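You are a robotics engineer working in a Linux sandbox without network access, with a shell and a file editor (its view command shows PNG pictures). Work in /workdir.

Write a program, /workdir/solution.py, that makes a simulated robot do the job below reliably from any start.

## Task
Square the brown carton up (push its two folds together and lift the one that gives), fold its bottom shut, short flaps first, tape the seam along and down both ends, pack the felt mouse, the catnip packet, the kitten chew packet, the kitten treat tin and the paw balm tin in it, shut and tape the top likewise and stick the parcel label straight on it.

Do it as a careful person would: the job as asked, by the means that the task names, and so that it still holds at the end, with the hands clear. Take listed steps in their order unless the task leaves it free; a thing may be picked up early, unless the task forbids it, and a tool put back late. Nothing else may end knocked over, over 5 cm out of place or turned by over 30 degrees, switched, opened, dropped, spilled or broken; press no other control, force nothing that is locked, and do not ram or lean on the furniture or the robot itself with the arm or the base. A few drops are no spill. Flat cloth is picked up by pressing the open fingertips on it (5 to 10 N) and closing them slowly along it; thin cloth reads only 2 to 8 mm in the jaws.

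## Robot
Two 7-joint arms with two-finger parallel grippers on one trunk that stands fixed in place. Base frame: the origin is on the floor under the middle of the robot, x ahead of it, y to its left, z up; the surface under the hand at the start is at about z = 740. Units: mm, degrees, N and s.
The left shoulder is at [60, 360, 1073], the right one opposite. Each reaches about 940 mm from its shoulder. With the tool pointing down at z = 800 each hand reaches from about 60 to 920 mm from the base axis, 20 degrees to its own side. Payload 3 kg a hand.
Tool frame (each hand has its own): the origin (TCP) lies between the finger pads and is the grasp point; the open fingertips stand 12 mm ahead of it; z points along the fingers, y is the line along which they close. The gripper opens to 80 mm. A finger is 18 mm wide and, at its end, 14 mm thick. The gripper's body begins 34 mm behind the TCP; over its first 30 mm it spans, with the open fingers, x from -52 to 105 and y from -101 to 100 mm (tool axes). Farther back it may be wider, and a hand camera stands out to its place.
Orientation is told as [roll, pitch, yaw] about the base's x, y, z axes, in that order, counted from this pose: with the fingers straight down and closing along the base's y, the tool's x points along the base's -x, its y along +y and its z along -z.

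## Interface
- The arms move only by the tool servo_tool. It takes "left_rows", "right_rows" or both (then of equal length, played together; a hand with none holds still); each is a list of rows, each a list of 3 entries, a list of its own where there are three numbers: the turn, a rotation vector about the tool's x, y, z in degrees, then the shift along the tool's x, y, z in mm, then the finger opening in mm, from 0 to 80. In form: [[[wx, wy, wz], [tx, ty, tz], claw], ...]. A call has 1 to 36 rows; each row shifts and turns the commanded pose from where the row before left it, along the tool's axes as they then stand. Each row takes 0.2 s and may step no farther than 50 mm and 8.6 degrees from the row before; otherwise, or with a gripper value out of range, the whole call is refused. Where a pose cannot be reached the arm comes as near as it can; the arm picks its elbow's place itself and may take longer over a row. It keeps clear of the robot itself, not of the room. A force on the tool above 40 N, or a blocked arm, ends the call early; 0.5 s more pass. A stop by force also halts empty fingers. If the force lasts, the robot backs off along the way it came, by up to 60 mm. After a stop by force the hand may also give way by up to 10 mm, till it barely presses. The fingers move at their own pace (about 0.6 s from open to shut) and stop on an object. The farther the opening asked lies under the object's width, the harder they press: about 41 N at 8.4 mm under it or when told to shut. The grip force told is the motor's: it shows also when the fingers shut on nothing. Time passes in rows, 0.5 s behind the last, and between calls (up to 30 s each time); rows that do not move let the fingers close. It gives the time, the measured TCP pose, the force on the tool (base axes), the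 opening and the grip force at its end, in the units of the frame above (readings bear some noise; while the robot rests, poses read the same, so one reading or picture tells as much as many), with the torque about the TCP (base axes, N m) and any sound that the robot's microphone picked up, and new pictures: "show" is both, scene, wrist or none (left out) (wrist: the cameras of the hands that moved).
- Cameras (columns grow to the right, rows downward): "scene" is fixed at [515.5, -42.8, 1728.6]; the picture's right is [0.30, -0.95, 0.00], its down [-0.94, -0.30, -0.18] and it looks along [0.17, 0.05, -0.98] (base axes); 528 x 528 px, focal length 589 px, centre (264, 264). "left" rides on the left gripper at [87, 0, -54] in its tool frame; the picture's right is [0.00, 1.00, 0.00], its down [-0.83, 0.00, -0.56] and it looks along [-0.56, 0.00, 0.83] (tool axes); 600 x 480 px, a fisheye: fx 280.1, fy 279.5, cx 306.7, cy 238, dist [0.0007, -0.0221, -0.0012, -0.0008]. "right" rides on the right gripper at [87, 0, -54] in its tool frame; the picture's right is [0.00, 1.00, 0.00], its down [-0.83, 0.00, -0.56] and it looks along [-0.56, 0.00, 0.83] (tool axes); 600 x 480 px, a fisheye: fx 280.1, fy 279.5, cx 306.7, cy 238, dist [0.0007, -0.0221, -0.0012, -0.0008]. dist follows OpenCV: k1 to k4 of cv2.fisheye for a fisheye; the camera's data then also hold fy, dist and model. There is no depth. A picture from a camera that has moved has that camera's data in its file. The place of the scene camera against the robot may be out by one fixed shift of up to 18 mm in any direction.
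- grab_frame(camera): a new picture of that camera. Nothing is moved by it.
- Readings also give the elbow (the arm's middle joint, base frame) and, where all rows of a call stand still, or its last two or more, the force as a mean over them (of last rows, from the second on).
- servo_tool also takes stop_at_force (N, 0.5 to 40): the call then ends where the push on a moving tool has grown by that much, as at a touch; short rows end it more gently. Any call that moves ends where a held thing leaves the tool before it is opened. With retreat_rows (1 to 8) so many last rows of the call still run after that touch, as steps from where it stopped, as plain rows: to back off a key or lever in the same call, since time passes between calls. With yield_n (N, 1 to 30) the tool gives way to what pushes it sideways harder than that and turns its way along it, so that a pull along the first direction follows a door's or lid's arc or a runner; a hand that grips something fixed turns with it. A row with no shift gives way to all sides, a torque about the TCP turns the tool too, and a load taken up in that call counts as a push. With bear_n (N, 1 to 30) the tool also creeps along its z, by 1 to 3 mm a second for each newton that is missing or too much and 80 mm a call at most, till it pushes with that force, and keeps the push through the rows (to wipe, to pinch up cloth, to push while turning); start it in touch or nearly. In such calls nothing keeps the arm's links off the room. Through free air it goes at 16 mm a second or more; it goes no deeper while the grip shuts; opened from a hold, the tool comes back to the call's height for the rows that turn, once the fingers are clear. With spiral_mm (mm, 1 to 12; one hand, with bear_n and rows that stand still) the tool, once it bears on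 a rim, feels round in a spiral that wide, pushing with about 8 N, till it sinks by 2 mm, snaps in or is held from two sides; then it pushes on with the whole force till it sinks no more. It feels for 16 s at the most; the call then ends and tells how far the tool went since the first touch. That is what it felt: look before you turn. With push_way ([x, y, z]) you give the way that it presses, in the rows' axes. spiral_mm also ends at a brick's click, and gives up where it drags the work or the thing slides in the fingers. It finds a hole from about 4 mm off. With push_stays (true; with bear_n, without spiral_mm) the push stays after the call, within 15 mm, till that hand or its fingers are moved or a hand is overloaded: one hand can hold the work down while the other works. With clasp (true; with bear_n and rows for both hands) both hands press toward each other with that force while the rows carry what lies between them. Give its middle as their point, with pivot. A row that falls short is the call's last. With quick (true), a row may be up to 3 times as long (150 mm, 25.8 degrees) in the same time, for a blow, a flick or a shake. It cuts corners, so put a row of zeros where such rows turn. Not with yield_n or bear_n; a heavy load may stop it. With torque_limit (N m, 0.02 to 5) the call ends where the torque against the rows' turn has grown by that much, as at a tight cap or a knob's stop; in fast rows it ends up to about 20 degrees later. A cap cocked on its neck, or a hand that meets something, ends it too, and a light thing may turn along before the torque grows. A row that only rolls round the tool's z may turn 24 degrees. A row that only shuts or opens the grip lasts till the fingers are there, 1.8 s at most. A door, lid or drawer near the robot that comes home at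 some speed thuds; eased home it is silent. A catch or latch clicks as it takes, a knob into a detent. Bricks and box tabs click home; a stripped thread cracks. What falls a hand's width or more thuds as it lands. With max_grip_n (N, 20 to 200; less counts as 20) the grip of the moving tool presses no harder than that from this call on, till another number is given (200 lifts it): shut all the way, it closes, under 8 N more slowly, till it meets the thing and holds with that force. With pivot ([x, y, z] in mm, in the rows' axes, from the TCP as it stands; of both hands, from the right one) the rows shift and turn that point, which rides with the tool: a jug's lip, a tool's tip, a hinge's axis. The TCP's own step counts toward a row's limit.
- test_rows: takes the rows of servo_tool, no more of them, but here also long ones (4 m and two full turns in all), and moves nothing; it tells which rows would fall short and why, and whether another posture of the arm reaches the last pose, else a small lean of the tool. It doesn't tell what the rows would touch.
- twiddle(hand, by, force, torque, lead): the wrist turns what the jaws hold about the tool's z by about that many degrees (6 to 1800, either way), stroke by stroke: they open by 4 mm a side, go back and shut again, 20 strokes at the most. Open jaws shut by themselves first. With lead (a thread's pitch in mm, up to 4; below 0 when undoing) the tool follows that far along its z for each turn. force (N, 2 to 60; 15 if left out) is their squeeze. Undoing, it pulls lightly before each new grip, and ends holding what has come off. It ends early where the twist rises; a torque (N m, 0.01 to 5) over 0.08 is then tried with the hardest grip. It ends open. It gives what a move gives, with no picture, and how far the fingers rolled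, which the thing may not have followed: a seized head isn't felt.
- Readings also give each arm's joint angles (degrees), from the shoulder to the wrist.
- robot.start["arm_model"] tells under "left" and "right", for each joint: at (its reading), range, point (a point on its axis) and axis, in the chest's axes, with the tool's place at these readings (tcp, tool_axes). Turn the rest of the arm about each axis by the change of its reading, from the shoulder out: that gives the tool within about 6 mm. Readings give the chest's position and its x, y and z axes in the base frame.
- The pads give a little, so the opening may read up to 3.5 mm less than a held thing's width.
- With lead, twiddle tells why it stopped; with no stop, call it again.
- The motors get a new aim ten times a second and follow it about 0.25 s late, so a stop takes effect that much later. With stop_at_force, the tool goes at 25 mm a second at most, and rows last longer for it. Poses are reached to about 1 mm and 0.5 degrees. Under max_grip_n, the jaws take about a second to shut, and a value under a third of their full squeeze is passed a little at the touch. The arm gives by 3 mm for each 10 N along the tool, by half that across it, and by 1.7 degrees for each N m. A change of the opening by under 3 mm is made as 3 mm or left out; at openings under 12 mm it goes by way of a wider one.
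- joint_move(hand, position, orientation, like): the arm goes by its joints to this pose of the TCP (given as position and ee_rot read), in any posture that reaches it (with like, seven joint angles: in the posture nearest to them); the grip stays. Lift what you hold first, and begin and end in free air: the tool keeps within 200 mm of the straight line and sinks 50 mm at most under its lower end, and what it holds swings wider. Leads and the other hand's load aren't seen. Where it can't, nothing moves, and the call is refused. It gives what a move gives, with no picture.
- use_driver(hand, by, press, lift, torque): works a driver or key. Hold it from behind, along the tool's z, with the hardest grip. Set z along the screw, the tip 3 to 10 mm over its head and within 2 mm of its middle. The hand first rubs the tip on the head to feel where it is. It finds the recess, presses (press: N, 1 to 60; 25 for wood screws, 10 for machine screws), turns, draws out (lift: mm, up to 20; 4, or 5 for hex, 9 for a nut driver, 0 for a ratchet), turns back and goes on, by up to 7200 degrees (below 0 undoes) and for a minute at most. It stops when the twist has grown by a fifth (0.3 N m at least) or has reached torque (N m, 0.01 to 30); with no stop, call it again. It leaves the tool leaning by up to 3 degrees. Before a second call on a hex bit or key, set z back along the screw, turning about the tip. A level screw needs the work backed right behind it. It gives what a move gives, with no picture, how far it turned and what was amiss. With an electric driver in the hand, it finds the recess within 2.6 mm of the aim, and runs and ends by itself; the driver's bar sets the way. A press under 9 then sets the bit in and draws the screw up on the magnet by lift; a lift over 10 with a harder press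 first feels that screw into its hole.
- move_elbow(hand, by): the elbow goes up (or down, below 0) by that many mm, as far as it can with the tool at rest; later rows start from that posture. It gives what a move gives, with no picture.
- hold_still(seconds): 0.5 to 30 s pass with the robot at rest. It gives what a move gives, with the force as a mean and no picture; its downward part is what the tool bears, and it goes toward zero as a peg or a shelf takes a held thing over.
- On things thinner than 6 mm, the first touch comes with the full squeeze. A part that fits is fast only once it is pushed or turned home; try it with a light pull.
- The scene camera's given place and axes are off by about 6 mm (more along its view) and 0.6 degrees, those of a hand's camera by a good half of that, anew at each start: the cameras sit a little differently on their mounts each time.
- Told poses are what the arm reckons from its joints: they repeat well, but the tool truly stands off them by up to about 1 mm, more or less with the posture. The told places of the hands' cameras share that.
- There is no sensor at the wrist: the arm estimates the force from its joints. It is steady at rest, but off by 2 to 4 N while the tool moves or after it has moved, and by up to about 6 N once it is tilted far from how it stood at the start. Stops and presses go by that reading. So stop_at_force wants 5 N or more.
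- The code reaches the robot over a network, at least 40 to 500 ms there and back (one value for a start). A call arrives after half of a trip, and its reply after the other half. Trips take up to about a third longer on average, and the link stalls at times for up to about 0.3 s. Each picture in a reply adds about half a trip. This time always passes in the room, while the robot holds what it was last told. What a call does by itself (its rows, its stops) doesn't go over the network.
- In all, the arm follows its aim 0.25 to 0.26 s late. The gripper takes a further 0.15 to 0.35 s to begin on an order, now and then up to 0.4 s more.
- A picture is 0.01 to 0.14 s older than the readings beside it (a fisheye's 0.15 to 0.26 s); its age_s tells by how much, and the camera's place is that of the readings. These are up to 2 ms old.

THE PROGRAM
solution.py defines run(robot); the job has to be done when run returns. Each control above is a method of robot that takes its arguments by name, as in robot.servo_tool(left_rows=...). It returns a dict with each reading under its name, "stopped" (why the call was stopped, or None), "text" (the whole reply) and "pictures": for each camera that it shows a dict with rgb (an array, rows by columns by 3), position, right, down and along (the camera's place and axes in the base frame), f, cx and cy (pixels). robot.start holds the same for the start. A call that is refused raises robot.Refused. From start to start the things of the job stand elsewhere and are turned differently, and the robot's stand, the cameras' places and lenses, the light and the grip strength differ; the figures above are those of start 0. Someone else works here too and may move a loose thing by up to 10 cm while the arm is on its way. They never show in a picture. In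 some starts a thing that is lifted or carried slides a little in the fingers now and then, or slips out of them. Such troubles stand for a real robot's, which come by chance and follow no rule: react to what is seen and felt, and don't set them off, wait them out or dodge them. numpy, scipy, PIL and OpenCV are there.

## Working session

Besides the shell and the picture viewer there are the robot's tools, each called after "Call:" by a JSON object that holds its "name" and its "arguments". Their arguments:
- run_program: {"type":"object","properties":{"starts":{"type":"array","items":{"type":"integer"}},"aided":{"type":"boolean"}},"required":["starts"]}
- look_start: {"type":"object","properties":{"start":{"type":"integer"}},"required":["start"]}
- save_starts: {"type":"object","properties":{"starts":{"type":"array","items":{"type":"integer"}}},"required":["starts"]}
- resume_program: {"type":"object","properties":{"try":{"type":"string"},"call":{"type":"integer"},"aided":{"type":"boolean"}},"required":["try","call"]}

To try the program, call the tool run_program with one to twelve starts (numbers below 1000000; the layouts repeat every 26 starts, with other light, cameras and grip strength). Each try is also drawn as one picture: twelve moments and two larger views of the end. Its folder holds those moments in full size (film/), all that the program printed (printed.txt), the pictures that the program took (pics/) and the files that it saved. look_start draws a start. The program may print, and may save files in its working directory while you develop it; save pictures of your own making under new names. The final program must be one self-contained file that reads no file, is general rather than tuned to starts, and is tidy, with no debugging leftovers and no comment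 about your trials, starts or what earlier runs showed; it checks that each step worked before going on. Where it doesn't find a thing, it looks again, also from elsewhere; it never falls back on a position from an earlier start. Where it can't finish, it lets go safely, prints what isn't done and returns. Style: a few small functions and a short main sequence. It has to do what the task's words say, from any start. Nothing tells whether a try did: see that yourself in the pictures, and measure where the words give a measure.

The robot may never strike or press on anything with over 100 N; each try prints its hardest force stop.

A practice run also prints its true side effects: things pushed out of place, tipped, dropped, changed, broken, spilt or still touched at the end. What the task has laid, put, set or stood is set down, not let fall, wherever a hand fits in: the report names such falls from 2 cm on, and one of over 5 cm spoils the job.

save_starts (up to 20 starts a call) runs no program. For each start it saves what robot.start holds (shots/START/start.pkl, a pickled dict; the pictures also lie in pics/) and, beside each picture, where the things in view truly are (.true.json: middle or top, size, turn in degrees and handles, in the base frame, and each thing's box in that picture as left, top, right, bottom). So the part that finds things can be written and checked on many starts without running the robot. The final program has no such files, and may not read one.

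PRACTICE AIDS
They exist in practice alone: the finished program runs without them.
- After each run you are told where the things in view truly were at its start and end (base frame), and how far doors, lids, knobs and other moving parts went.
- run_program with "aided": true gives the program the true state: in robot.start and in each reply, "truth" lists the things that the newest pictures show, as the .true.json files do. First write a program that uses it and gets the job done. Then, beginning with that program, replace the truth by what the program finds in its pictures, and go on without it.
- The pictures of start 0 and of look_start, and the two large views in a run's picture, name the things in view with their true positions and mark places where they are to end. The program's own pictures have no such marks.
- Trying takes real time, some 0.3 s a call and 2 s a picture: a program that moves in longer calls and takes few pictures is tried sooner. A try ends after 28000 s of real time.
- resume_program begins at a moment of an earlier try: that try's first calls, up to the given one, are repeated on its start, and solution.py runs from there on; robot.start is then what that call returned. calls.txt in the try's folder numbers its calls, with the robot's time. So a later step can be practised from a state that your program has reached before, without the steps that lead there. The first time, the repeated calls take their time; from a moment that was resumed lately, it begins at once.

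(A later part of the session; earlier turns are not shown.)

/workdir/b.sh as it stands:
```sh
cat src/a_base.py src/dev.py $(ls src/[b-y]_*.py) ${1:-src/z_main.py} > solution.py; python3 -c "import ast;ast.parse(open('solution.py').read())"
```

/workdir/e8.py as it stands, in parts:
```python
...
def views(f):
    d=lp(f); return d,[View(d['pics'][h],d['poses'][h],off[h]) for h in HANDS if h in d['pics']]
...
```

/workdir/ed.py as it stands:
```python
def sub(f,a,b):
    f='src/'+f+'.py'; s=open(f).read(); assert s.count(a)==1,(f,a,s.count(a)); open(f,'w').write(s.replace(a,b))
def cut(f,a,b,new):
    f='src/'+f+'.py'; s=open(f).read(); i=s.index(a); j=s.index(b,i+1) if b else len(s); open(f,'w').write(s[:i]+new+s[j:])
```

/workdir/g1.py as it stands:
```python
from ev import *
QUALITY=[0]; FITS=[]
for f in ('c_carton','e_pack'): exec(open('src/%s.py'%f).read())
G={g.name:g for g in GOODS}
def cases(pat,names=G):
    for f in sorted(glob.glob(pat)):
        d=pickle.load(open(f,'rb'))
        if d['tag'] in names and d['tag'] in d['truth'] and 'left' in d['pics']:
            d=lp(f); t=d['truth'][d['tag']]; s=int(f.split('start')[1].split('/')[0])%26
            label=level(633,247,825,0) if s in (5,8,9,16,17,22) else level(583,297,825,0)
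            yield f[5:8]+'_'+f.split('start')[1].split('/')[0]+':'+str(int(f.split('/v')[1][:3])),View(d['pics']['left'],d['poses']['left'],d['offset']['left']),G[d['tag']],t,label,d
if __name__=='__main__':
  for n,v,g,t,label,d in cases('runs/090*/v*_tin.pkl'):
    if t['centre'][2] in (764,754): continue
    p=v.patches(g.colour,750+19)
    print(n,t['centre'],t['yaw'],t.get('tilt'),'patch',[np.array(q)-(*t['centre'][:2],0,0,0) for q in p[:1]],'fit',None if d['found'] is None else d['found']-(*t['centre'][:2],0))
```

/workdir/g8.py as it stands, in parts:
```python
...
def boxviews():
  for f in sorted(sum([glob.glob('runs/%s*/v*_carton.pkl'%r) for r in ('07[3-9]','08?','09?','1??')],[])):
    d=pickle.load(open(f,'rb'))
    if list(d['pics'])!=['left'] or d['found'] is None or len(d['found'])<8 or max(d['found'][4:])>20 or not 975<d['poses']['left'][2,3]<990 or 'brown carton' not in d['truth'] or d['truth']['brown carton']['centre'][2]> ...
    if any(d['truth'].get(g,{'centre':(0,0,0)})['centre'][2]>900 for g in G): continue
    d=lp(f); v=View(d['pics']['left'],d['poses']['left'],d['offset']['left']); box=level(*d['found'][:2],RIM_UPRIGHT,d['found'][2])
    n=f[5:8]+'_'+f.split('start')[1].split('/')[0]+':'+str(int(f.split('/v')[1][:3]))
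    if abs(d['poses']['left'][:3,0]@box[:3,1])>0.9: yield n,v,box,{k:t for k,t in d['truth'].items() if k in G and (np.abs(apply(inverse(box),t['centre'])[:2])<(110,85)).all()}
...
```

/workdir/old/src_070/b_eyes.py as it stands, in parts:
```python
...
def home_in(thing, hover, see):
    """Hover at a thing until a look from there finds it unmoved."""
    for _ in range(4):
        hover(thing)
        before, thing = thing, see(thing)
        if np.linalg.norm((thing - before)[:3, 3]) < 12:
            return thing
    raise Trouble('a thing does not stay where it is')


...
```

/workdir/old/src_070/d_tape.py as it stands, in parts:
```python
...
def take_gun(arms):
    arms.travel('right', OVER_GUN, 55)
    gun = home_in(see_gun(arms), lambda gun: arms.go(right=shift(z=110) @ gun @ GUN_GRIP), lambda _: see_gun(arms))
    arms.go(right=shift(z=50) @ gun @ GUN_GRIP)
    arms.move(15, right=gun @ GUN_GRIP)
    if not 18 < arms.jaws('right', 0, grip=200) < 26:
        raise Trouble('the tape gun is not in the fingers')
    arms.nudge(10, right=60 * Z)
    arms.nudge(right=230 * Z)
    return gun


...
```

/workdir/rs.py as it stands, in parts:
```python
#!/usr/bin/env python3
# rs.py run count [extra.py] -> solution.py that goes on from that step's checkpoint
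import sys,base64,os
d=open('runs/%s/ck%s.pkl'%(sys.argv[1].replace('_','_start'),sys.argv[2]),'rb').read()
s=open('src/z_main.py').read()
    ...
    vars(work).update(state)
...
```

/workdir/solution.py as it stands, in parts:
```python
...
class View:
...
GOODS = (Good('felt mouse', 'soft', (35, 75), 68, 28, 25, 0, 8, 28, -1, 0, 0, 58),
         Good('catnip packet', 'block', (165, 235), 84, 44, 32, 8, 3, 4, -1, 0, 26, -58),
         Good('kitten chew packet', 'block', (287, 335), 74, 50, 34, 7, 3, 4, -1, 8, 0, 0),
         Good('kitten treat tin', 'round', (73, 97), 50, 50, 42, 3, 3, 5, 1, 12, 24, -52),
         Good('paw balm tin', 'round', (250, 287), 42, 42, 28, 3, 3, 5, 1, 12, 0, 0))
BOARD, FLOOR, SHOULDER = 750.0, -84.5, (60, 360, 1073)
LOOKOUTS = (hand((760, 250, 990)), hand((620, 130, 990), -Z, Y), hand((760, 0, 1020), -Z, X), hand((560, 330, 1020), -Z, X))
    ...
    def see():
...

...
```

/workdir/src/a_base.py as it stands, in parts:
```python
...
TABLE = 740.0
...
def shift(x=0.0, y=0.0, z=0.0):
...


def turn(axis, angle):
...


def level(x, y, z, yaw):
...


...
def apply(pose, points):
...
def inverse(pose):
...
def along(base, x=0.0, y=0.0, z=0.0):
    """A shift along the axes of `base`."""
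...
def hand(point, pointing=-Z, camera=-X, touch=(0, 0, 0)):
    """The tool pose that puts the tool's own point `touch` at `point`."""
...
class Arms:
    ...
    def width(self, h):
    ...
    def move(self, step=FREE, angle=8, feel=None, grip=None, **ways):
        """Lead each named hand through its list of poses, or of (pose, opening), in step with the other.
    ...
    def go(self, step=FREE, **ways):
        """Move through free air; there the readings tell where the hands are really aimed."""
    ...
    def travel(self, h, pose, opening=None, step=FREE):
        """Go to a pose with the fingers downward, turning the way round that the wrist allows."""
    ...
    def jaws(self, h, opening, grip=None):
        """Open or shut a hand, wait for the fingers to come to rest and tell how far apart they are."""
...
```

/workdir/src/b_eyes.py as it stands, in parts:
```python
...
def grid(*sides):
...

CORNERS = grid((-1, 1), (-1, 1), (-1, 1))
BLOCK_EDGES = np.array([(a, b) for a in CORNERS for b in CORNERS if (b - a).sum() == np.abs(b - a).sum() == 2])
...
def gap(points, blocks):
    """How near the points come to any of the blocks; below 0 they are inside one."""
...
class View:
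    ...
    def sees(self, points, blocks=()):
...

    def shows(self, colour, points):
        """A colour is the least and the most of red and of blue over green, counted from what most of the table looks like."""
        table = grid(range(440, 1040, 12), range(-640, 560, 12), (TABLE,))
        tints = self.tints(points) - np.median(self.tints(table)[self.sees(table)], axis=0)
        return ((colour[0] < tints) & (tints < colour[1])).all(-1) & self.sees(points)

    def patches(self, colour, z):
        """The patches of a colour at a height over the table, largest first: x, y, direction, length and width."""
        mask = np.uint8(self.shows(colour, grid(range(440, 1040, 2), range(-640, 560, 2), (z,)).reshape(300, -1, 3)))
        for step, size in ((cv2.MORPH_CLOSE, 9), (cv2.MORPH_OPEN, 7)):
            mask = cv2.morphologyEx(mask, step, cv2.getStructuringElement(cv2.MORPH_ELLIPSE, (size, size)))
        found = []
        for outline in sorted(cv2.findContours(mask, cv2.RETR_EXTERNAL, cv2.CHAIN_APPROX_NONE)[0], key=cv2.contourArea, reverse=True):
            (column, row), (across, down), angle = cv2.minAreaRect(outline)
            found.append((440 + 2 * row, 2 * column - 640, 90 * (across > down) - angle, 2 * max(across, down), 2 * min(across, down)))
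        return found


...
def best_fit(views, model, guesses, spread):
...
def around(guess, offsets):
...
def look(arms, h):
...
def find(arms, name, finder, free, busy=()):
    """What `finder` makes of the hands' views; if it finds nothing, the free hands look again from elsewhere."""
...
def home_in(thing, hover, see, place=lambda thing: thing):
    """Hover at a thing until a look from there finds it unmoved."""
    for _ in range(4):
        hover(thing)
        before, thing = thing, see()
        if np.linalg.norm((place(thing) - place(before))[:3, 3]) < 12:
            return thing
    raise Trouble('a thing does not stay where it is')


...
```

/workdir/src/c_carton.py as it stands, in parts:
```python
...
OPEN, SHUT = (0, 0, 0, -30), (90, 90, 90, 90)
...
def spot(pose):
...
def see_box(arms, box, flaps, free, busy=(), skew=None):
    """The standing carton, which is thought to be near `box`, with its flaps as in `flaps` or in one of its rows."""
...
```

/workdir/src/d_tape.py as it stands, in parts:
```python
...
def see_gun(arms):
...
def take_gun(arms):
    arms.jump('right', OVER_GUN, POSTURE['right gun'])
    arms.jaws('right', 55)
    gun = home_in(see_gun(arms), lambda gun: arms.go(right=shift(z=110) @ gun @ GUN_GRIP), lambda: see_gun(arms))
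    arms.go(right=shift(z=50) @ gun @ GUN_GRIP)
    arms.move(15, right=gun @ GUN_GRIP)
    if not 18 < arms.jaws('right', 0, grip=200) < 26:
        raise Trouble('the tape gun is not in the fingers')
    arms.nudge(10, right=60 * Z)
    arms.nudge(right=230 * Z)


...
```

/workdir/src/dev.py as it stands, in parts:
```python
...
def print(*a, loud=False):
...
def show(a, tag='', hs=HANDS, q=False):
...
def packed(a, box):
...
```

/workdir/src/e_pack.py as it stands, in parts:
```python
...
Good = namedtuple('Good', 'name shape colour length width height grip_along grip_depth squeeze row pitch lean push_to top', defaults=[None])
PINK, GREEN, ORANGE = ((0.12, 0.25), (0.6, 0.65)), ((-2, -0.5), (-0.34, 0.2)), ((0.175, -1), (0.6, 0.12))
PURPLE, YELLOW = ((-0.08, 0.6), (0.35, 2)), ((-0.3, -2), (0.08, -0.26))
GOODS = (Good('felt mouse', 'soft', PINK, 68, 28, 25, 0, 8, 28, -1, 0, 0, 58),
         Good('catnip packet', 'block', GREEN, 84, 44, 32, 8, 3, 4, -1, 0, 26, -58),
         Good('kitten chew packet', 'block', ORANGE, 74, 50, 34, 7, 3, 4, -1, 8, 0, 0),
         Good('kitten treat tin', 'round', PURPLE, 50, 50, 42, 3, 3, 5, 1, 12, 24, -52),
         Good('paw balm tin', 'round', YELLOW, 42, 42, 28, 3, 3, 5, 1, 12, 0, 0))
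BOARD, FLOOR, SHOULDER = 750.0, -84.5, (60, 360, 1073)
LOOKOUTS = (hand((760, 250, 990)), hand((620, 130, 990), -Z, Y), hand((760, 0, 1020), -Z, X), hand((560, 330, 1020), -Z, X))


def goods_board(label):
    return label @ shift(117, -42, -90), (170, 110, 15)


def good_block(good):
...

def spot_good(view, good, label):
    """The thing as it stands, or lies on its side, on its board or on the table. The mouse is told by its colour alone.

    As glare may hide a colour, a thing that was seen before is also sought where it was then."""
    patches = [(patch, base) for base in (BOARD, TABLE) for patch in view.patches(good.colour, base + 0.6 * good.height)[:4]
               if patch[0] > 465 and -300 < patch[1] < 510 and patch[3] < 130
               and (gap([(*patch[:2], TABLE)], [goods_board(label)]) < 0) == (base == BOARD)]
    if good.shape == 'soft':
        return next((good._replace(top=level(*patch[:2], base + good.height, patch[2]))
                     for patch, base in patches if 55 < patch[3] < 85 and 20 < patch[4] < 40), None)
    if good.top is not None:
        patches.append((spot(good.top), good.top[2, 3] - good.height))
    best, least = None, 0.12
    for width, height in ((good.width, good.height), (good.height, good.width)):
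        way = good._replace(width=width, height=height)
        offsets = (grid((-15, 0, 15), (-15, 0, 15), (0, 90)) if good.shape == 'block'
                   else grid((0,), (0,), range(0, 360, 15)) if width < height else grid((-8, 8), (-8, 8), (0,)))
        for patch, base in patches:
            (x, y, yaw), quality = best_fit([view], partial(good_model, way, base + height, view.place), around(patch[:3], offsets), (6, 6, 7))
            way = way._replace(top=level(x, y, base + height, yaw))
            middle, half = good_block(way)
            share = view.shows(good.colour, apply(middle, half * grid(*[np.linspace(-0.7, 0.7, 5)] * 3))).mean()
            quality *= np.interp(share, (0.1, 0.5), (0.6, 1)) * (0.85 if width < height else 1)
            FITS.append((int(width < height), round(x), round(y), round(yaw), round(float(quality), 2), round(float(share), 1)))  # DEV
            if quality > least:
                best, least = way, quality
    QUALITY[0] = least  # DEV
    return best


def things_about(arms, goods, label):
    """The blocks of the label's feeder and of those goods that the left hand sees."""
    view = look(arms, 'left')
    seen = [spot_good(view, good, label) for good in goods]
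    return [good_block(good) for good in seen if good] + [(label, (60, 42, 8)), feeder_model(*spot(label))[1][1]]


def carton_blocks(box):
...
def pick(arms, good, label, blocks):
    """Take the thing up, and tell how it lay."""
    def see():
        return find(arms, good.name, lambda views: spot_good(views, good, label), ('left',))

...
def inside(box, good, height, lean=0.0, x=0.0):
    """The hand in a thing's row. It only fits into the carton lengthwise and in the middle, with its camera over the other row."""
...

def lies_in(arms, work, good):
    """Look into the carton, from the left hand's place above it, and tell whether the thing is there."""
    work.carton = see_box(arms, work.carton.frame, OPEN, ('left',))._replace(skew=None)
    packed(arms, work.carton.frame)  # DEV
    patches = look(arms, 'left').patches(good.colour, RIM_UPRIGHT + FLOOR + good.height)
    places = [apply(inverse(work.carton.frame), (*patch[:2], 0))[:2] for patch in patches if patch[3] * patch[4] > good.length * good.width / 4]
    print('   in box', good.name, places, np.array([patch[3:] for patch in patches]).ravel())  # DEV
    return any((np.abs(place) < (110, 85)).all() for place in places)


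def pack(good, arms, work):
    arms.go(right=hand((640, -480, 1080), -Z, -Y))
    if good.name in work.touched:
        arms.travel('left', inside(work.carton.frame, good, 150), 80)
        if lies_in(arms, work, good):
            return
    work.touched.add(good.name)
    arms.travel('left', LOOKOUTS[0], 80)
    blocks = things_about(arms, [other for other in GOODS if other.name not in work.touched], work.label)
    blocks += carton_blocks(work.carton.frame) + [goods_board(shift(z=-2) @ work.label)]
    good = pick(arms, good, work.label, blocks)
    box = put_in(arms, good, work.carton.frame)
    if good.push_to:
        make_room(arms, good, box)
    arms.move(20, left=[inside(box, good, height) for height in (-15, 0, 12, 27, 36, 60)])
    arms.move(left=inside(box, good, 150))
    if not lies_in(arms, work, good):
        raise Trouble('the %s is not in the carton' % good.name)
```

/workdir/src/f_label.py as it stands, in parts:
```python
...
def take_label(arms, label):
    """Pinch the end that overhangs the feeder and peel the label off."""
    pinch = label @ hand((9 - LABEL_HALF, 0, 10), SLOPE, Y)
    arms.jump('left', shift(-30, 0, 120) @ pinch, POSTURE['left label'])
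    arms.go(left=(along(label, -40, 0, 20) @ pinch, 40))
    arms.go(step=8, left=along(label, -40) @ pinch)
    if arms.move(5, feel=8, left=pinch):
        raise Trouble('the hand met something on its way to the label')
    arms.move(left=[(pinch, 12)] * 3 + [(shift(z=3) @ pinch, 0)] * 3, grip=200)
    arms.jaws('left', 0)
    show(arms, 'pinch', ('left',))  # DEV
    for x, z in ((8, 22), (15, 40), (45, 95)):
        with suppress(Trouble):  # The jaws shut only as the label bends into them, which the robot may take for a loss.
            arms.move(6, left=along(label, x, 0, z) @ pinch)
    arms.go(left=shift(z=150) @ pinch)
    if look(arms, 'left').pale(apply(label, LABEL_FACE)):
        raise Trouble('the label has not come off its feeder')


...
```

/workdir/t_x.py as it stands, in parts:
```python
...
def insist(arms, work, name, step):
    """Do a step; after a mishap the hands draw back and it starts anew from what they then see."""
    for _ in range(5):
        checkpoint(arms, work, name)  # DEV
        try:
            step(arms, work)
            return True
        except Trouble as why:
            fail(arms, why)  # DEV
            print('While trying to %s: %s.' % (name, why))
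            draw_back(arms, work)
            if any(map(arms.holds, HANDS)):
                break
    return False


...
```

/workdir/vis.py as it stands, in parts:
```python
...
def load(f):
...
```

View /workdir/v/a.png

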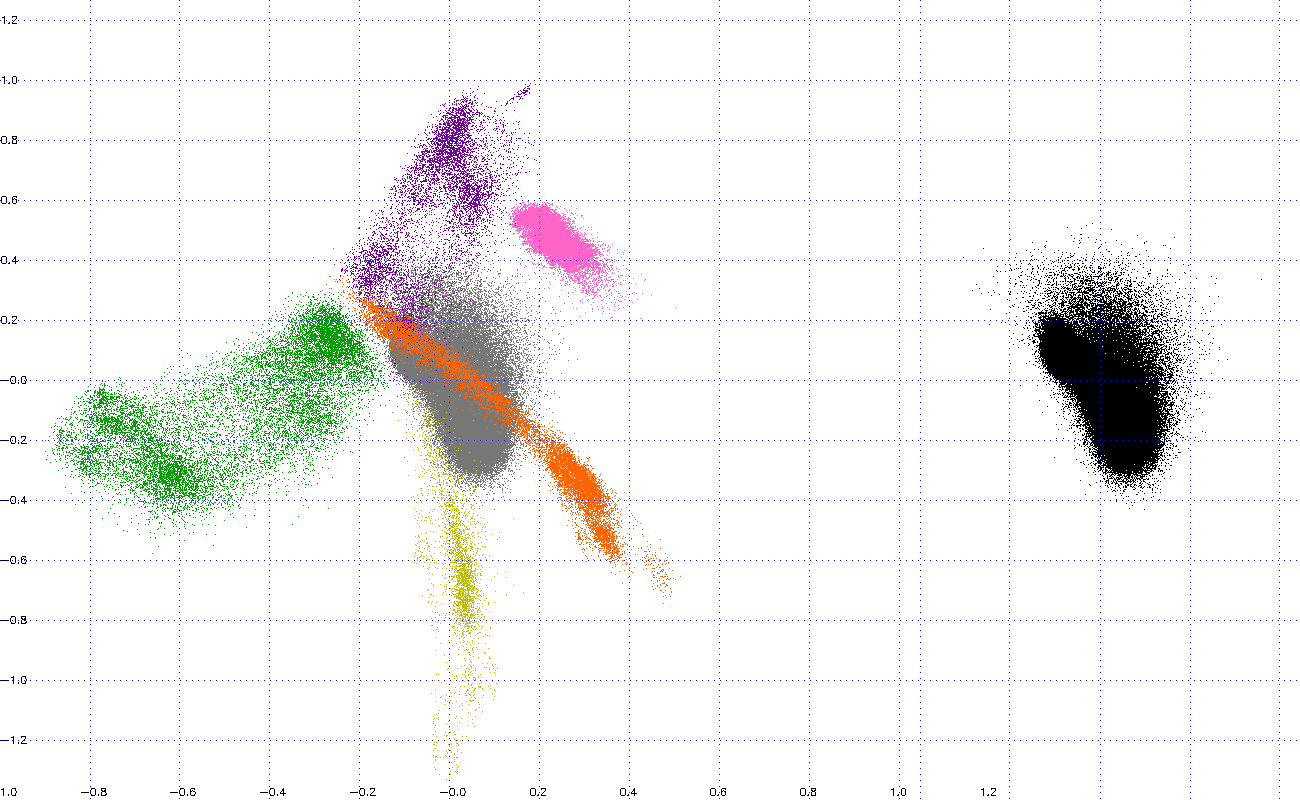

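```bash
cd /workdir && cat > e1.py <<'E'
from ed import *
sub('e_pack','(0.08, -0.26)','(0.1, -0.38)')
sub('e_pack','((0.175, -1), (0.6, 0.12))','((0.18, -1), (0.6, -0.1))')
sub('e_pack','((-0.08, 0.6)','((-0.1, 0.6)')
sub('e_pack','((0.12, 0.25), (0.6, 0.65))','((0.14, 0.28), (0.6, 0.62))')
cut('b_eyes','    def shows(','        return ((colour','''    def shows(self, colour, points, ground=TABLE_TOP[::6, ::6]):
        """A colour is the least and the most of red and of blue over green, counted from what most of the ground looks like."""
        tints = self.tints(points) - np.median(self.tints(ground)[self.sees(ground)], axis=0)
''')
sub('b_eyes','grid(range(440, 1040, 2), range(-640, 560, 2), (z,)).reshape(300, -1, 3)))','TABLE_TOP + (z - TABLE) * Z))')
sub('b_eyes','CORNERS = grid(','TABLE_TOP = grid(range(440, 1040, 2), range(-640, 560, 2), (TABLE,)).reshape(300, -1, 3)\nCORNERS = grid(')
E
python3 e1.py; cat > g9.py <<'E'
from g8 import *
from collections import defaultdict
S=defaultdict(list)
for n,v,box,T in boxviews():
    for g in GOODS:
        P=apply(box,grid(range(-110,111,2),range(-85,86,2),(FLOOR+g.height,)))
        S[g.name,g.name in T].append((int(4*v.shows(g.colour,P,P).sum()),n))
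for k in sorted(S): r=sorted(S[k]); print(k,len(r),r[:5] if k[1] else r[-5:], r[len(r)//2][0])
E
python3 g9.py
```

```text
('catnip packet', False) 51 [(0, '087_46:26'), (0, '087_46:30'), (0, '087_49:25'), (0, '087_50:33'), (0, '087_52:25')] 0
('catnip packet', True) 111 [(2380, '077_45:39'), (2412, '078_45:51'), (2448, '078_45:41'), (2472, '077_45:35'), (2472, '087_52:41')] 2824
('felt mouse', False) 29 [(12, '080_49:26'), (16, '080_49:1'), (16, '080_49:20'), (20, '078_45:3'), (28, '078_45:6')] 4
('felt mouse', True) 133 [(1232, '084_51:24'), (1236, '078_45:47'), (1300, '087_42:44'), (1308, '084_51:28'), (1328, '087_42:40')] 1516
('kitten chew packet', False) 80 [(32, '084_51:28'), (36, '087_49:29'), (40, '077_44:28'), (40, '077_45:27'), (52, '079_44:28')] 4
('kitten chew packet', True) 82 [(1544, '087_42:40'), (1632, '087_42:44'), (1784, '077_45:35'), (1788, '077_48:36'), (1800, '077_45:39')] 2196
('kitten treat tin', False) 111 [(0, '087_52:25'), (0, '087_52:29'), (0, '087_52:33'), (4, '078_45:34'), (4, '078_45:37')] 0
('kitten treat tin', True) 51 [(556, '084_51:40'), (568, '087_42:44'), (588, '084_51:36'), (632, '077_47:42'), (644, '077_47:47')] 852
('paw balm tin', False) 142 [(20, '079_51:31'), (24, '077_44:24'), (24, '078_45:13'), (28, '081_49:13'), (32, '079_44:24')] 0
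('paw balm tin', True) 20 [(752, '087_50:52'), (788, '074_41:29'), (796, '089_46:4'), (816, '079_50:40'), (828, '087_42:44')] 864
```

```bash
cd /workdir && cat > g10.py <<'E'
from g1 import *
from collections import defaultdict
S=defaultdict(list)
for f in sorted(sum([glob.glob('runs/%s*/v*_carton.pkl'%r) for r in sys.argv[1:] or ('07[0-9]','08?','09?','1??')],[])):
    d=pickle.load(open(f,'rb'))
    n=f[5:8]+'_'+f.split('start')[1].split('/')[0]+':'+str(int(f.split('/v')[1][:3]))
    for g in G:
        t=d['truth'].get(g)
        if t and t['centre'][2]>900 and 'left' in d['poses']: S[g].append((n,np.array([*apply(inverse(d['poses']['left']),t['centre']),t.get('tilt',0)])))
for g,r in S.items():
    m=np.median([x[1] for x in r],0); print(g,len(r),m,*['%s%s'%(n,x-m) for n,x in r if np.abs(x-m).max()>3.5])
E
python3 g10.py; grep -h "FAILED" runs/07[5-9]*/log.txt runs/08*/log.txt | grep -i "left the\|slipped" | cut -c1-150 | head -30
```

```text
felt mouse 24 [19.4 -0.1  8.1 10. ] 077_29:23[ 4.9  0.9 -3.  -9. ] 077_44:23[ 6.6 -0.5  2.   1. ] 077_45:22[2.1 0.4 0.7 6. ] 077_46:27[ -8.7  -0.1   3.3 145. ] 078_45:9[ -2.1  -0.4   6.7 141. ] 079_29:24[  0.9  -0.1  -2.6 -10. ] 079_31:23[-1.  -0.5 -1.9 -8. ] 079_44:23[  0.    0.1  -2.5 -10. ] 079_50:23[ 0.5 -0.4 -3.5 -6. ] 081_49:17[-9.9  1.9  6.3 20. ] 081_49:18[-8.7  1.8  5.8 20. ] 081_49:19[-8.7  1.8  5.8 20. ] 082_49:13[-37.8   0.9 -20.7  32. ] 084_51:23[ 4.9 -0.3 -2.8 -4. ] 087_42:25[ 1.7  0.2 -3.9 -3. ] 087_46:25[ 4.1 -0.9 -3.9 -7. ] 087_50:32[ 0.3 -0.2 -3.1 -6. ] 087_52:24[  5.5  -0.3  -2.  -10. ]
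catnip packet 22 [-7.5 -0.3 13.5  1. ] 077_43:28[ 3.9 -0.7  0.4 14. ] 077_48:27[ 6.3 -0.5  0.9 11. ] 078_45:20[ 6.8  0.3 -3.  90. ] 079_31:27[ 5.  -0.5  1.3 12. ] 079_50:27[0.  0.2 5.4 6. ] 087_42:29[ 6.7 -0.9  0.1 24. ] 087_42:30[ 7.1 -0.3  0.3 24. ] 087_42:31[ 7.1 -0.3  1.3 24. ]
kitten chew packet 20 [-4.5  1.3 15.3 11. ] 077_46:39[ 0.4 -0.8  0.4 -7. ] 078_45:30[ -1.1   0.4   0.6 163. ] 087_29:47[ 2.7 -1.6  4.  -5. ]
kitten treat tin 18 [ 0.9 -0.3 18.   1. ] 077_43:36[ 5.5  0.3 -2.  11. ] 077_44:40[ -6.6  -0.2  12.5 179. ] 077_48:35[-0.7 -1.4  1.1  8. ] 079_31:35[ 6.4  0.2 -1.5 11. ] 087_42:39[ 2.9 -1.   0.5  8. ]
paw balm tin 16 [-1.  -0.  11.2  0. ] 089_46:3[ 0.5 -0.   0.5 12. ]
FAILED #424 t=930 stopped in row 5 (left hand): the held thing left the tool; the commanded pose is now the  | move:147 < take_label:1139 < label_box:
FAILED #285 t=565 stopped in row 9 (left hand): the held thing left the tool; the commanded pose is now the  | move:147 < go:152 < travel:162 < put_in
FAILED #274 t=546 stopped in row 7 (left hand): the held thing left the tool; the commanded pose is now the  | move:147 < go:152 < travel:162 < put_in
FAILED #205 t=410 stopped in row 4 (left hand): the held thing left the tool; the commanded pose is now the  | move:147 < go:152 < travel:162 < put_in
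FAILED #314 t=620 stopped in row 4 (left hand): the held thing left the tool; the commanded pose is now the  | move:147 < pick:1089 < pack:1153
FAILED #337 t=704 stopped in row 3 (right hand): the held thing left the tool; the commanded pose is now the | move:148 < nudge:166 < take_gun:870 < s
FAILED #267 t=534 stopped in row 4 (left hand): the held thing left the tool; the commanded pose is now the  | move:148 < pick:1181 < pack:1246
FAILED #325 t=634 stopped in row 4 (left hand): the held thing left the tool; the commanded pose is now the  | move:148 < pick:1181 < pack:1246
FAILED #353 t=682 stopped in row 12 (left hand): the held thing left the tool; the commanded pose is now the | move:148 < go:153 < travel:163 < put_in
FAILED #407 t=769 stopped in row 7 (left hand): the held thing left the tool; the commanded pose is now the  | move:148 < pick:1182 < pack:1246
FAILED #526 t=943 stopped in row 3 (left hand): the held thing left the tool; the commanded pose is now the  | move:148 < pick:1181 < pack:1246
FAILED #370 t=672 stopped in row 8 (left hand): the held thing left the tool; the commanded pose is now the  | move:148 < pick:1182 < pack:1246
FAILED #98 t=201 stopped in row 3 (right hand): the held thing left the tool; the commanded pose is now the | move:148 < nudge:166 < take_gun:892 < sh
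FAILED #447 t=846 stopped in row 2 (left hand): the held thing left the tool; the commanded pose is now the  | move:148 < take_label:1285 < label_box:
```

```bash
cd /workdir && cat > e1.py <<'E'
from ed import *
sub('e_pack',"84, 44, 32, 8, 3, 4,","84, 44, 32, 8, 7, 4,")
sub('e_pack',"74, 50, 34, 7, 3, 4,","74, 50, 34, 7, 8, 4,")
sub('e_pack',"50, 50, 42, 3, 3, 5, 1, 12, 24,","50, 50, 42, 3, 11, 5, 1, 12, 25,")
sub('e_pack',"42, 42, 28, 3, 3, 5,","42, 42, 28, 3, 7, 5,")
cut('e_pack','LOOKOUTS = ','\n\n\ndef goods_board','''LOOKOUTS = [hand(place, -Z, camera) for place, camera in (
    ((760, 250, 990), -X), ((620, 130, 990), Y), ((820, 300, 990), X), ((560, 330, 1020), X), ((720, 440, 990), Y),
    ((700, 380, 990), -Y), ((740, 0, 1020), -X), ((760, 0, 1020), X))]''')
cut('e_pack','def spot_good','def things_about','''def fit_good(view, good, guess, base):
    """The thing near a guess, how well its edges fit there and how much of it shows its colour."""
    offsets = (grid((-15, 0, 15), (-15, 0, 15), (0, 90)) if good.shape == 'block'
               else grid((0,), (0,), range(0, 360, 15)) if good.width < good.height else grid((-8, 8), (-8, 8), (0,)))
    model = partial(good_model, good, base + good.height, view.place)
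    (x, y, yaw), quality = best_fit([view], model, around(guess, offsets), (6, 6, 7))
    good = good._replace(top=level(x, y, base + good.height, yaw))
    middle, half = good_block(good)
    return good, quality, view.shows(good.colour, apply(middle, half * grid(*[np.linspace(-0.7, 0.7, 5)] * 3))).mean()


def spot_good(view, good, label):
    """The thing as it stands, or lies on its side, on its board or on the table. The mouse is told by its colour alone.

    As glare may hide a colour, a thing that was seen before is also sought where it was then."""
    patches = [(patch, base) for base in (BOARD, TABLE) for patch in view.patches(good.colour, base + 0.6 * good.height)[:6]
               if patch[0] > 465 and -300 < patch[1] < 510 and patch[3] < 130 and np.linalg.norm(patch[:2] - view.place[:2]) < 360
               and (gap([(*patch[:2], TABLE)], [goods_board(label)]) < 0) == (base == BOARD)]
    if good.shape == 'soft':
        return next((good._replace(top=level(*patch[:2], base + good.height, patch[2]))
                     for patch, base in patches if 55 < patch[3] < 85 and 20 < patch[4] < 40), None)
    if good.top is not None:
        patches.append((spot(good.top), good.top[2, 3] - good.height))
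    best, least = None, 0.12
    for way in (good, good._replace(width=good.height, height=good.width)):
        for patch, base in patches:
            seen, quality, share = fit_good(view, way, patch[:3], base)
            quality *= (1 if share > 0.33 else 0.7 * (good.top is not None)) * (0.85 if way.width < way.height else 1)
            FITS.append((int(way.width < way.height), *np.round(spot(seen.top)).astype(int).tolist(), round(float(quality), 2), round(float(share), 1)))  # DEV
            if quality > least:
                best, least = seen, quality
    QUALITY[0] = least  # DEV
    return best


''')
sub('e_pack','''    def see():
        return find(arms, good.name, lambda views: spot_good(views, good, label), ('left',))''','''    def see(seen):
        return find(arms, good.name, lambda views: spot_good(views[0], seen, label), ('left',))''')
sub('b_eyes','thing, see()','thing, see(thing)')
sub('d_tape','lambda: see_gun(arms))','lambda _: see_gun(arms))')
cut('e_pack','def lies_in','    work.touched.add','''def lies_in(arms, work, good):
    """Look into the carton from above the thing's own row, then from above the other, and tell whether the thing is there."""
    for row in (good.row, -good.row):
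        arms.travel('left', inside(work.carton.frame, good._replace(row=row), 150), 80)
        work.carton = see_box(arms, work.carton.frame, OPEN, ('left',))._replace(skew=None)
        packed(arms, work.carton.frame)  # DEV
        points = apply(work.carton.frame, grid(range(-110, 111, 2), range(-85, 86, 2), (FLOOR + good.height,)))
        area = 4 * look(arms, 'left').shows(good.colour, points, points).sum()
        print('   in box', good.name, area)  # DEV
        if area > 180:
            return True
    return False


def pack(good, arms, work):
    arms.go(right=hand((640, -480, 1080), -Z, -Y))
    if good.name in work.touched and lies_in(arms, work, good):
        return
''')
sub('f_label','''    arms.move(left=[(pinch, 12)] * 3 + [(shift(z=3) @ pinch, 0)] * 3, grip=200)
    arms.jaws('left', 0)
    show(arms, 'pinch', ('left',))  # DEV
    for x, z in ((8, 22), (15, 40), (45, 95)):
        with suppress(Trouble):  # The jaws shut only as the label bends into them, which the robot may take for a loss.
            arms.move(6, left=along(label, x, 0, z) @ pinch)
''','''    shut = [(shift(z=3) @ pinch, 0)] * 3
    for way in ([(pinch, 12)] * 3 + shut, shut, shut, *[along(label, x, 0, z) @ pinch for x, z in ((8, 22), (15, 40), (45, 95))]):
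        with suppress(Trouble):  # The jaws shut only as the label bends into them, which the robot may take for a loss.
            arms.move(6, grip=200, left=way)
        show(arms, 'pinch', ('left',))  # DEV
''')
sub('z_main','for _ in range(5):\n        checkpoint','for _ in range(7):\n        checkpoint')
E
python3 e1.py; grep -h "STEP\|FAILED" runs/087_start29/log.txt runs/087_start46/log.txt | cut -c1-120; grep -h -B3 -A6 "^pinch" runs/087_start52/log.txt | cut -c1-170
```

```text
STEP #0 t=0 look round
STEP #9 t=5 square the carton up
STEP #57 t=132 stand it bottom up
STEP #78 t=174 shut and tape its bottom
STEP #185 t=378 lay it over
STEP #200 t=413 stand it upright
STEP #220 t=454 pack the felt mouse
STEP #252 t=510 pack the catnip packet
FAILED #267 t=534 stopped in row 4 (left hand): the held thing left the tool; the commanded pose is now the  | move:148 
STEP #276 t=548 pack the catnip packet
STEP #310 t=610 pack the kitten chew packet
FAILED #325 t=634 stopped in row 4 (left hand): the held thing left the tool; the commanded pose is now the  | move:148 
STEP #333 t=647 pack the kitten chew packet
FAILED #353 t=682 stopped in row 12 (left hand): the held thing left the tool; the commanded pose is now the | move:148 
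STEP #361 t=692 pack the kitten chew packet
STEP #391 t=744 pack the kitten treat tin
FAILED #407 t=769 stopped in row 7 (left hand): the held thing left the tool; the commanded pose is now the  | move:148 
STEP #415 t=780 pack the kitten treat tin
FAILED #443 t=820 a thing does not stay where it is | home_in:441 < pick:1167 < pack:1246
STEP #451 t=831 pack the kitten treat tin
FAILED #467 t=854 the kitten treat tin cannot be found | find:431 < see:1154 < home_in:438 < pick:1167 < pack:1246
STEP #475 t=865 pack the kitten treat tin
FAILED #491 t=888 the kitten treat tin cannot be found | find:431 < see:1154 < home_in:438 < pick:1167 < pack:1246
STEP #499 t=899 pack the kitten treat tin
FAILED #526 t=943 stopped in row 3 (left hand): the held thing left the tool; the commanded pose is now the  | move:148 
STEP #0 t=0 look round
STEP #9 t=4 square the carton up
STEP #45 t=100 stand it bottom up
STEP #66 t=139 shut and tape its bottom
STEP #169 t=330 lay it over
STEP #184 t=363 stand it upright
STEP #204 t=402 pack the felt mouse
STEP #237 t=457 pack the catnip packet
FAILED #253 t=479 the catnip packet is not well in the fingers | pick:1180 < pack:1246
STEP #262 t=493 pack the catnip packet
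STEP #296 t=555 pack the kitten chew packet
STEP #323 t=599 pack the kitten treat tin
STEP #354 t=649 pack the paw balm tin
FAILED #370 t=672 stopped in row 8 (left hand): the held thing left the tool; the commanded pose is now the  | move:148 
STEP #378 t=682 pack the paw balm tin
FAILED #392 t=704 the paw balm tin cannot be found | search:1148 < pick:1167 < pack:1246
STEP #400 t=717 pack the paw balm tin
FAILED #414 t=738 the paw balm tin cannot be found | search:1148 < pick:1167 < pack:1246
STEP #422 t=751 pack the paw balm tin
FAILED #438 t=770 the paw balm tin cannot be found | find:431 < see:1154 < home_in:438 < pick:1167 < pack:1246
STEP #446 t=780 pack the paw balm tin
FAILED #460 t=802 the paw balm tin cannot be found | search:1148 < pick:1167 < pack:1246
STEP #457 t=863 stick the label on
SEE 55 #460 t=867 label [576.6 296.8   0.3] q0.38 err [0.6 0.8] 
   #463 tight left [ -26   12   31  148 -156   19   67] take_label
pinch #466 t=880 l[529.1 297.  842.4] F[-4.2 -0.3  6.8] w7
SEE 56 #473 t=890 carton [ 627.2 -132.3  -20.2   -2.5   89.9   89.1   88.7   88.8] q0.18 err [-0.2  2.  -0.2 -0.2] bt90 ft90 lt90 rt90 
held -0.9 #481 t=912 l[ 573.3 -159.3  863.5] F[-3.5  1.9 -0.8] w0 q[ 17  45  33  99 -96  31   7] r[ 656.8 -189.7  850. ] F[-0.7  1.6  3.2] w44 q[ -12   45   30   90   -7 
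dabbed #488 t=937 l[ 628.1  171.6 1014.6] F[-1.5 -0.5  0.4] w14 q[-30   8  41 136 -47  -2 -53] r[ 566.9 -158.2  853.5] F[ 1.1  0.8 -0.1] w44 q[  -8   23   28  128  -19   
peek labelled [ 624.6 -131.4  -20.    -2.2] (array([  0.6, -44.1,   0.7]), np.float64(0.0), 0) l F[-1.7 -0.4  0.6] w14.3 r F[ 0.6  0.6 -0.1] w43.9
SEE 57 #490 t=939 labelled None q0.00 err  
SEE 58 #491 t=939 label on the carton [ 610.2 -172.6  -20. ] q0.46 err [0.2 0.4] 
```

```bash
cd /workdir && N=1 python3 rs.py 087_46 378
```

```text
(no output)
```

Call:
{"name": "resume_program", "arguments": {"try": "087_start46", "call": 378, "aided": true}}

```text
start 46: the program ran to its end; ended at 1225 s after 340 calls; force stops 0; side effects: gift balm was dropped, not set down; picture: runs/091_start46/film.png
truly, at the start (base frame, mm): brown carton middle [668.0, -23.0, 742.0], turned -90.0 degrees; felt mouse middle [661.0, 173.0, 762.0], turned 0.0 degrees; brown carton inside top [629.0, -22.0, 828.0], turned -90.0 degrees; catnip packet middle [836.0, 313.0, 766.0], turned -88.0 degrees; kitten chew packet middle [752.0, 315.0, 767.0], turned -93.0 degrees; kitten treat tin middle [836.0, 193.0, 771.0], turned -90.0 degrees; paw balm tin middle [756.0, 215.0, 764.0], turned -90.0 degrees; parcel label middle [583.0, 297.0, 825.0], turned -90.0 degrees; brown carton back bottom flap middle [578.0, -192.0, 752.0], turned to 0.0 degrees (shut 90.0, open 0.0); brown carton back wall middle [667.0, -193.0, 752.0], turned to 178.0 degrees (shut 90.0, open 0.0); brown carton front bottom flap middle [579.0, -22.0, 742.0], turned to 0.0 degrees (shut 90.0, open 0.0); brown carton left bottom flap middle [583.0, 3.0, 749.0], turned to 0.0 degrees (shut 90.0, open 0.0); label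 feeder middle [609.0, 297.0, 787.0], turned -90.0 degrees; brown carton left wall middle [668.0, 2.0, 749.0], turned to 2.0 degrees (shut 90.0, open 0.0); brown carton back top flap middle [756.0, -193.0, 752.0], turned to 0.0 degrees (shut 90.0, open 0.0); brown carton front top flap middle [757.0, -23.0, 742.0], turned to 0.0 degrees (shut 90.0, open 0.0)
truly, at the end (base frame, mm): brown carton middle [562.0, -203.0, 787.0], turned 160.0 degrees; kitten treat tin middle [523.0, -54.0, 768.0], turned 30.0 degrees; paw balm tin middle [582.0, 335.0, 839.0], turned -11.0 degrees; parcel label middle [583.0, 297.0, 825.0], turned -90.0 degrees; brown carton front top flap middle [561.0, -204.0, 876.0], turned to -1.5 degrees (shut 90.0, open 0.0); label feeder middle [609.0, 297.0, 787.0], turned -90.0 degrees; brown carton left top flap middle [694.0, -159.0, 872.0], turned to -0.7 degrees (shut 90.0, open 0.0); blue tape gun middle [681.0, -393.0, 779.0], turned 9.0 degrees; tape gun board middle [687.0, -392.0, 745.0], turned -84.0 degrees; goods board middle [700.0, 255.0, 745.0], turned -90.0 degrees; brown carton right top flap middle [483.0, -83.0, 872.0], turned to -0.4 degrees (shut 90.0, open 0.0); brown carton left wall middle [693.0, -158.0, 787.0], turned to 87.7 degrees (shut 90.0, open 0.0); tea towel middle [450.0, 702.0, 882.0], its own corners [[283.0, 815.0, 880.0], [285.0, 811.0, 882.0], [292.0, 812.0, 883.0], [296.0, 812.0, 886.0]], 27% lying open; brown carton left bottom flap middle [652.0, -145.0, 746.0], turned to 89.8 degrees (shut 90.0, open 0.0); brown carton back top flap middle [622.0, -18.0, 871.0], turned to -29.4 degrees (shut 90.0, open 0.0); brown carton right wall middle [483.0, -82.0, 787.0], turned to 87.7 degrees (shut 90.0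, open 0.0)
truly, parts that move: brown carton back bottom flap turns from 90 (shut) to 0 (open) degrees: 0 at the start, 0 to 90.1 on the way, 90.1 at the end; brown carton back wall turns from 90 (shut) to 0 (open) degrees: 178 at the start, 92.3 to 178 on the way, 92.3 at the end; brown carton front bottom flap turns from 90 (shut) to 0 (open) degrees: 0 at the start, 0 to 90.1 on the way, 90.1 at the end; brown carton left bottom flap turns from 90 (shut) to 0 (open) degrees: 0 at the start, 0 to 89.8 on the way, 89.8 at the end; brown carton left wall turns from 90 (shut) to 0 (open) degrees: 2 at the start, 2 to 87.7 on the way, 87.7 at the end; brown carton back top flap turns from 90 (shut) to 0 (open) degrees: 0 at the start, -29.4 to 0 on the way, -29.4 at the end; brown carton front top flap turns from 90 (shut) to 0 (open) degrees: 0 at the start, -1.5 to 0 on the way, -1.5 at the end; brown carton right top flap turns from 90 (shut) to 0 (open) degrees: -0.4 at the start, -0.4 to -0.4 on the way, -0.4 at the end
FAILED #44 t=752 a pose was out of reach | move:148 < go:153 < find:426 < see:1178 < home_in:440 < pick:1191 < pack:1272
FAILED #80 t=812 a pose was out of reach | move:148 < go:153 < find:426 < see:1178 < home_in:440 < pick:1191 < pack:1272
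FAILED #133 t=898 the paw balm tin cannot be found | find:433 < see:1178 < home_in:440 < pick:1191 < pack:1272
FAILED #189 t=985 the paw balm tin cannot be found | find:433 < see:1178 < home_in:440 < pick:1191 < pack:1272
FAILED #228 t=1049 a pose was out of reach | move:148 < go:153 < find:426 < see:1178 < home_in:440 < pick:1191 < pack:1272
FAILED #279 t=1128 the paw balm tin cannot be found | find:433 < see:1178 < home_in:440 < pick:1191 < pack:1272
FAILED #332 t=1211 the paw balm tin cannot be found | find:433 < see:1178 < home_in:440 < pick:1191 < pack:1272
Not done: pack the paw balm tin.
```

```bash
cd /workdir && cat > t_z.py <<'E'
real_pack = pack
def scatter(arms, work, k, x, y, z, yaw, pitch):
    good = GOODS[k]
    arms.travel('left', LOOKOUTS[0], 80)
    blocks = things_about(arms, [g for g in GOODS if g is not good], work.label) + carton_blocks(work.carton.frame) + [goods_board(shift(z=-2) @ work.label)]
    pick(arms, good, work.label, blocks)
    pose = shift(x, y, z) @ turn(Z, yaw) @ turn(Y, pitch) @ hand((0, 0, 0), -Z, X)
    high = shift(min(0, 790 - x), 0, 985 - z) @ pose
    arms.travel('left', high)
    arms.go(left=[pose @ shift(z=-100), pose])
    arms.jaws('left', arms.width('left') + 10)
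    arms.go(left=[pose @ shift(z=-100), high])
def pack(good, arms, work):
    arms.go(right=hand((640, -480, 1080), -Z, -Y))
    while PLAN: scatter(arms, work, *PLAN.pop(0))
    real_pack(good, arms, work)
E
cp t_z.py t_y.py; echo "PLAN=[(3,945,315,795,180,25),(4,690,454,768,180,12),(2,800,60,810,130,-40),(1,700,120,800,230,0)]" >> t_y.py;  N=5 python3 rs.py 087_29 220 t_y.py
```

```text
(no output)
```

Call:
{"name": "resume_program", "arguments": {"try": "087_start29", "call": 220, "aided": true}}

```text
start 29: the program ran to its end; ended at 1322 s after 529 calls; force stops 2, the hardest at 102 N; side effects: none; picture: runs/092_start29/film.png
truly, at the start (base frame, mm): brown carton middle [673.0, -16.0, 742.0], turned -83.0 degrees; felt mouse middle [661.0, 173.0, 762.0], turned 0.0 degrees; brown carton inside top [634.0, -21.0, 828.0], turned -83.0 degrees; catnip packet middle [836.0, 313.0, 766.0], turned -88.0 degrees; kitten chew packet middle [752.0, 315.0, 767.0], turned -93.0 degrees; kitten treat tin middle [836.0, 193.0, 771.0], turned -90.0 degrees; paw balm tin middle [756.0, 215.0, 764.0], turned -90.0 degrees; parcel label middle [583.0, 297.0, 825.0], turned -90.0 degrees; label feeder middle [609.0, 297.0, 787.0], turned -90.0 degrees; brown carton back bottom flap middle [606.0, -196.0, 752.0], turned to 0.0 degrees (shut 90.0, open 0.0); brown carton right bottom flap middle [613.0, -220.0, 745.0], turned to -0.0 degrees (shut 90.0, open 0.0); brown carton back wall middle [694.0, -185.0, 752.0], turned to 178.0 degrees (shut 90.0, open 0.0); brown carton front bottom flap middle [585.0, -27.0, 742.0], turned to 0.0 degrees (shut 90.0, open 0.0); blue tape gun middle [669.0, -387.0, 779.0], turned 9.0 degrees;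 brown carton left bottom flap middle [585.0, -2.0, 749.0], turned to 0.0 degrees (shut 90.0, open 0.0); goods board middle [700.0, 255.0, 745.0], turned -90.0 degrees
truly, at the end (base frame, mm): brown carton middle [559.0, -204.0, 787.0], turned 159.0 degrees; felt mouse middle [661.0, -146.0, 760.0], turned -103.0 degrees; kitten treat tin middle [524.0, -55.0, 768.0], turned 28.0 degrees; paw balm tin middle [601.0, 467.0, 754.0], turned -107.0 degrees; parcel label middle [583.0, 297.0, 825.0], turned -90.0 degrees; brown carton front top flap middle [559.0, -205.0, 876.0], turned to -1.5 degrees (shut 90.0, open 0.0); label feeder middle [609.0, 297.0, 787.0], turned -90.0 degrees; brown carton left top flap middle [693.0, -161.0, 872.0], turned to -1.5 degrees (shut 90.0, open 0.0); blue tape gun middle [666.0, -386.0, 779.0], turned 11.0 degrees; tape gun board middle [673.0, -385.0, 745.0], turned -83.0 degrees; goods board middle [700.0, 255.0, 745.0], turned -90.0 degrees; brown carton left wall middle [692.0, -161.0, 787.0], turned to 87.8 degrees (shut 90.0, open 0.0); brown carton right top flap middle [482.0, -81.0, 872.0], turned to -1.1 degrees (shut 90.0, open 0.0); tea towel middle [451.0, 702.0, 882.0], its own corners [[284.0, 816.0, 880.0], [286.0, 811.0, 882.0], [292.0, 812.0, 883.0], [297.0, 812.0, 885.0]], 27% lying open; brown carton left bottom flap middle [651.0, -147.0, 745.0], turned to 89.8 degrees (shut 90.0, open 0.0); brown carton back top flap middle [623.0, -19.0, 871.0], turned to -29.8 degrees (shut 90.0, open 0.0)
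truly, parts that move: brown carton back bottom flap turns from 90 (shut) to 0 (open) degrees: 0 at the start, -34.8 to 90.3 on the way, 90.1 at the end; brown carton right bottom flap turns from 90 (shut) to 0 (open) degrees: -0 at the start, -0 to 91.4 on the way, 89.8 at the end; brown carton back wall turns from 90 (shut) to 0 (open) degrees: 178 at the start, 55.2 to 178 on the way, 92.2 at the end; brown carton front bottom flap turns from 90 (shut) to 0 (open) degrees: 0 at the start, -1.5 to 90.3 on the way, 90.1 at the end; brown carton left bottom flap turns from 90 (shut) to 0 (open) degrees: 0 at the start, 0 to 91.4 on the way, 89.8 at the end; brown carton back top flap turns from 90 (shut) to 0 (open) degrees: 0 at the start, -35.8 to 5.8 on the way, -29.8 at the end; brown carton left wall turns from 90 (shut) to 0 (open) degrees: 2 at the start, 2 to 124.8 on the way, 87.8 at the end; brown carton left top flap turns from 90 (shut) to 0 (open) degrees: 0 at the start, -1.5 to 0 on the way, -1.5 at the end
FAILED #16 t=483 stopped in row 4 (left hand): the held thing left the tool; the commanded pose is now the  | move:148 < pick:1206 < scatter:1461 < pack:1470
FAILED #43 t=526 stopped in row 7 (left hand): the force on the tool passed its limit at 102 N (the reading | move:148 < go:153 < scatter:1465 < pack:1470
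FAILED #65 t=560 the hand met something on its way to the kitten chew packet | pick:1198 < scatter:1461 < pack:1470
FAILED #88 t=598 stopped in row 4 (left hand): the held thing left the tool; the commanded pose is now the  | move:148 < pick:1205 < scatter:1461 < pack:1470
FAILED #146 t=690 stopped in row 4 (left hand): the held thing left the tool; the commanded pose is now the  | move:148 < pick:1205 < pack:1272 < pack:1471
FAILED #209 t=801 stopped in row 4 (left hand): the held thing left the tool; the commanded pose is now the  | move:148 < pick:1205 < pack:1272 < pack:1471
FAILED #240 t=853 stopped in row 7 (left hand): the held thing left the tool; the commanded pose is now the  | move:148 < pick:1206 < pack:1272 < pack:1471
FAILED #334 t=1012 the paw balm tin cannot be found | find:433 < see:1178 < home_in:440 < pick:1191 < pack:1272 < pack:1471
FAILED #366 t=1063 the paw balm tin cannot be found | find:433 < see:1178 < home_in:440 < pick:1191 < pack:1272 < pack:1471
FAILED #398 t=1112 the paw balm tin cannot be found | find:433 < see:1178 < home_in:440 < pick:1191 < pack:1272 < pack:1471
FAILED #425 t=1160 stopped in row 4 (left hand): the force on the tool passed its limit at 56 N (the readings | move:148 < go:153 < hover:1187 < home_in:439 < pick:1191 < pack:1272 < pack:1471
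FAILED #457 t=1211 the paw balm tin cannot be found | find:433 < see:1178 < home_in:440 < pick:1191 < pack:1272 < pack:1471
FAILED #489 t=1261 the paw balm tin cannot be found | find:433 < see:1178 < home_in:440 < pick:1191 < pack:1272 < pack:1471
FAILED #521 t=1310 the paw balm tin cannot be found | find:433 < see:1178 < home_in:440 < pick:1191 < pack:1272 < pack:1471
Not done: pack the paw balm tin.
```

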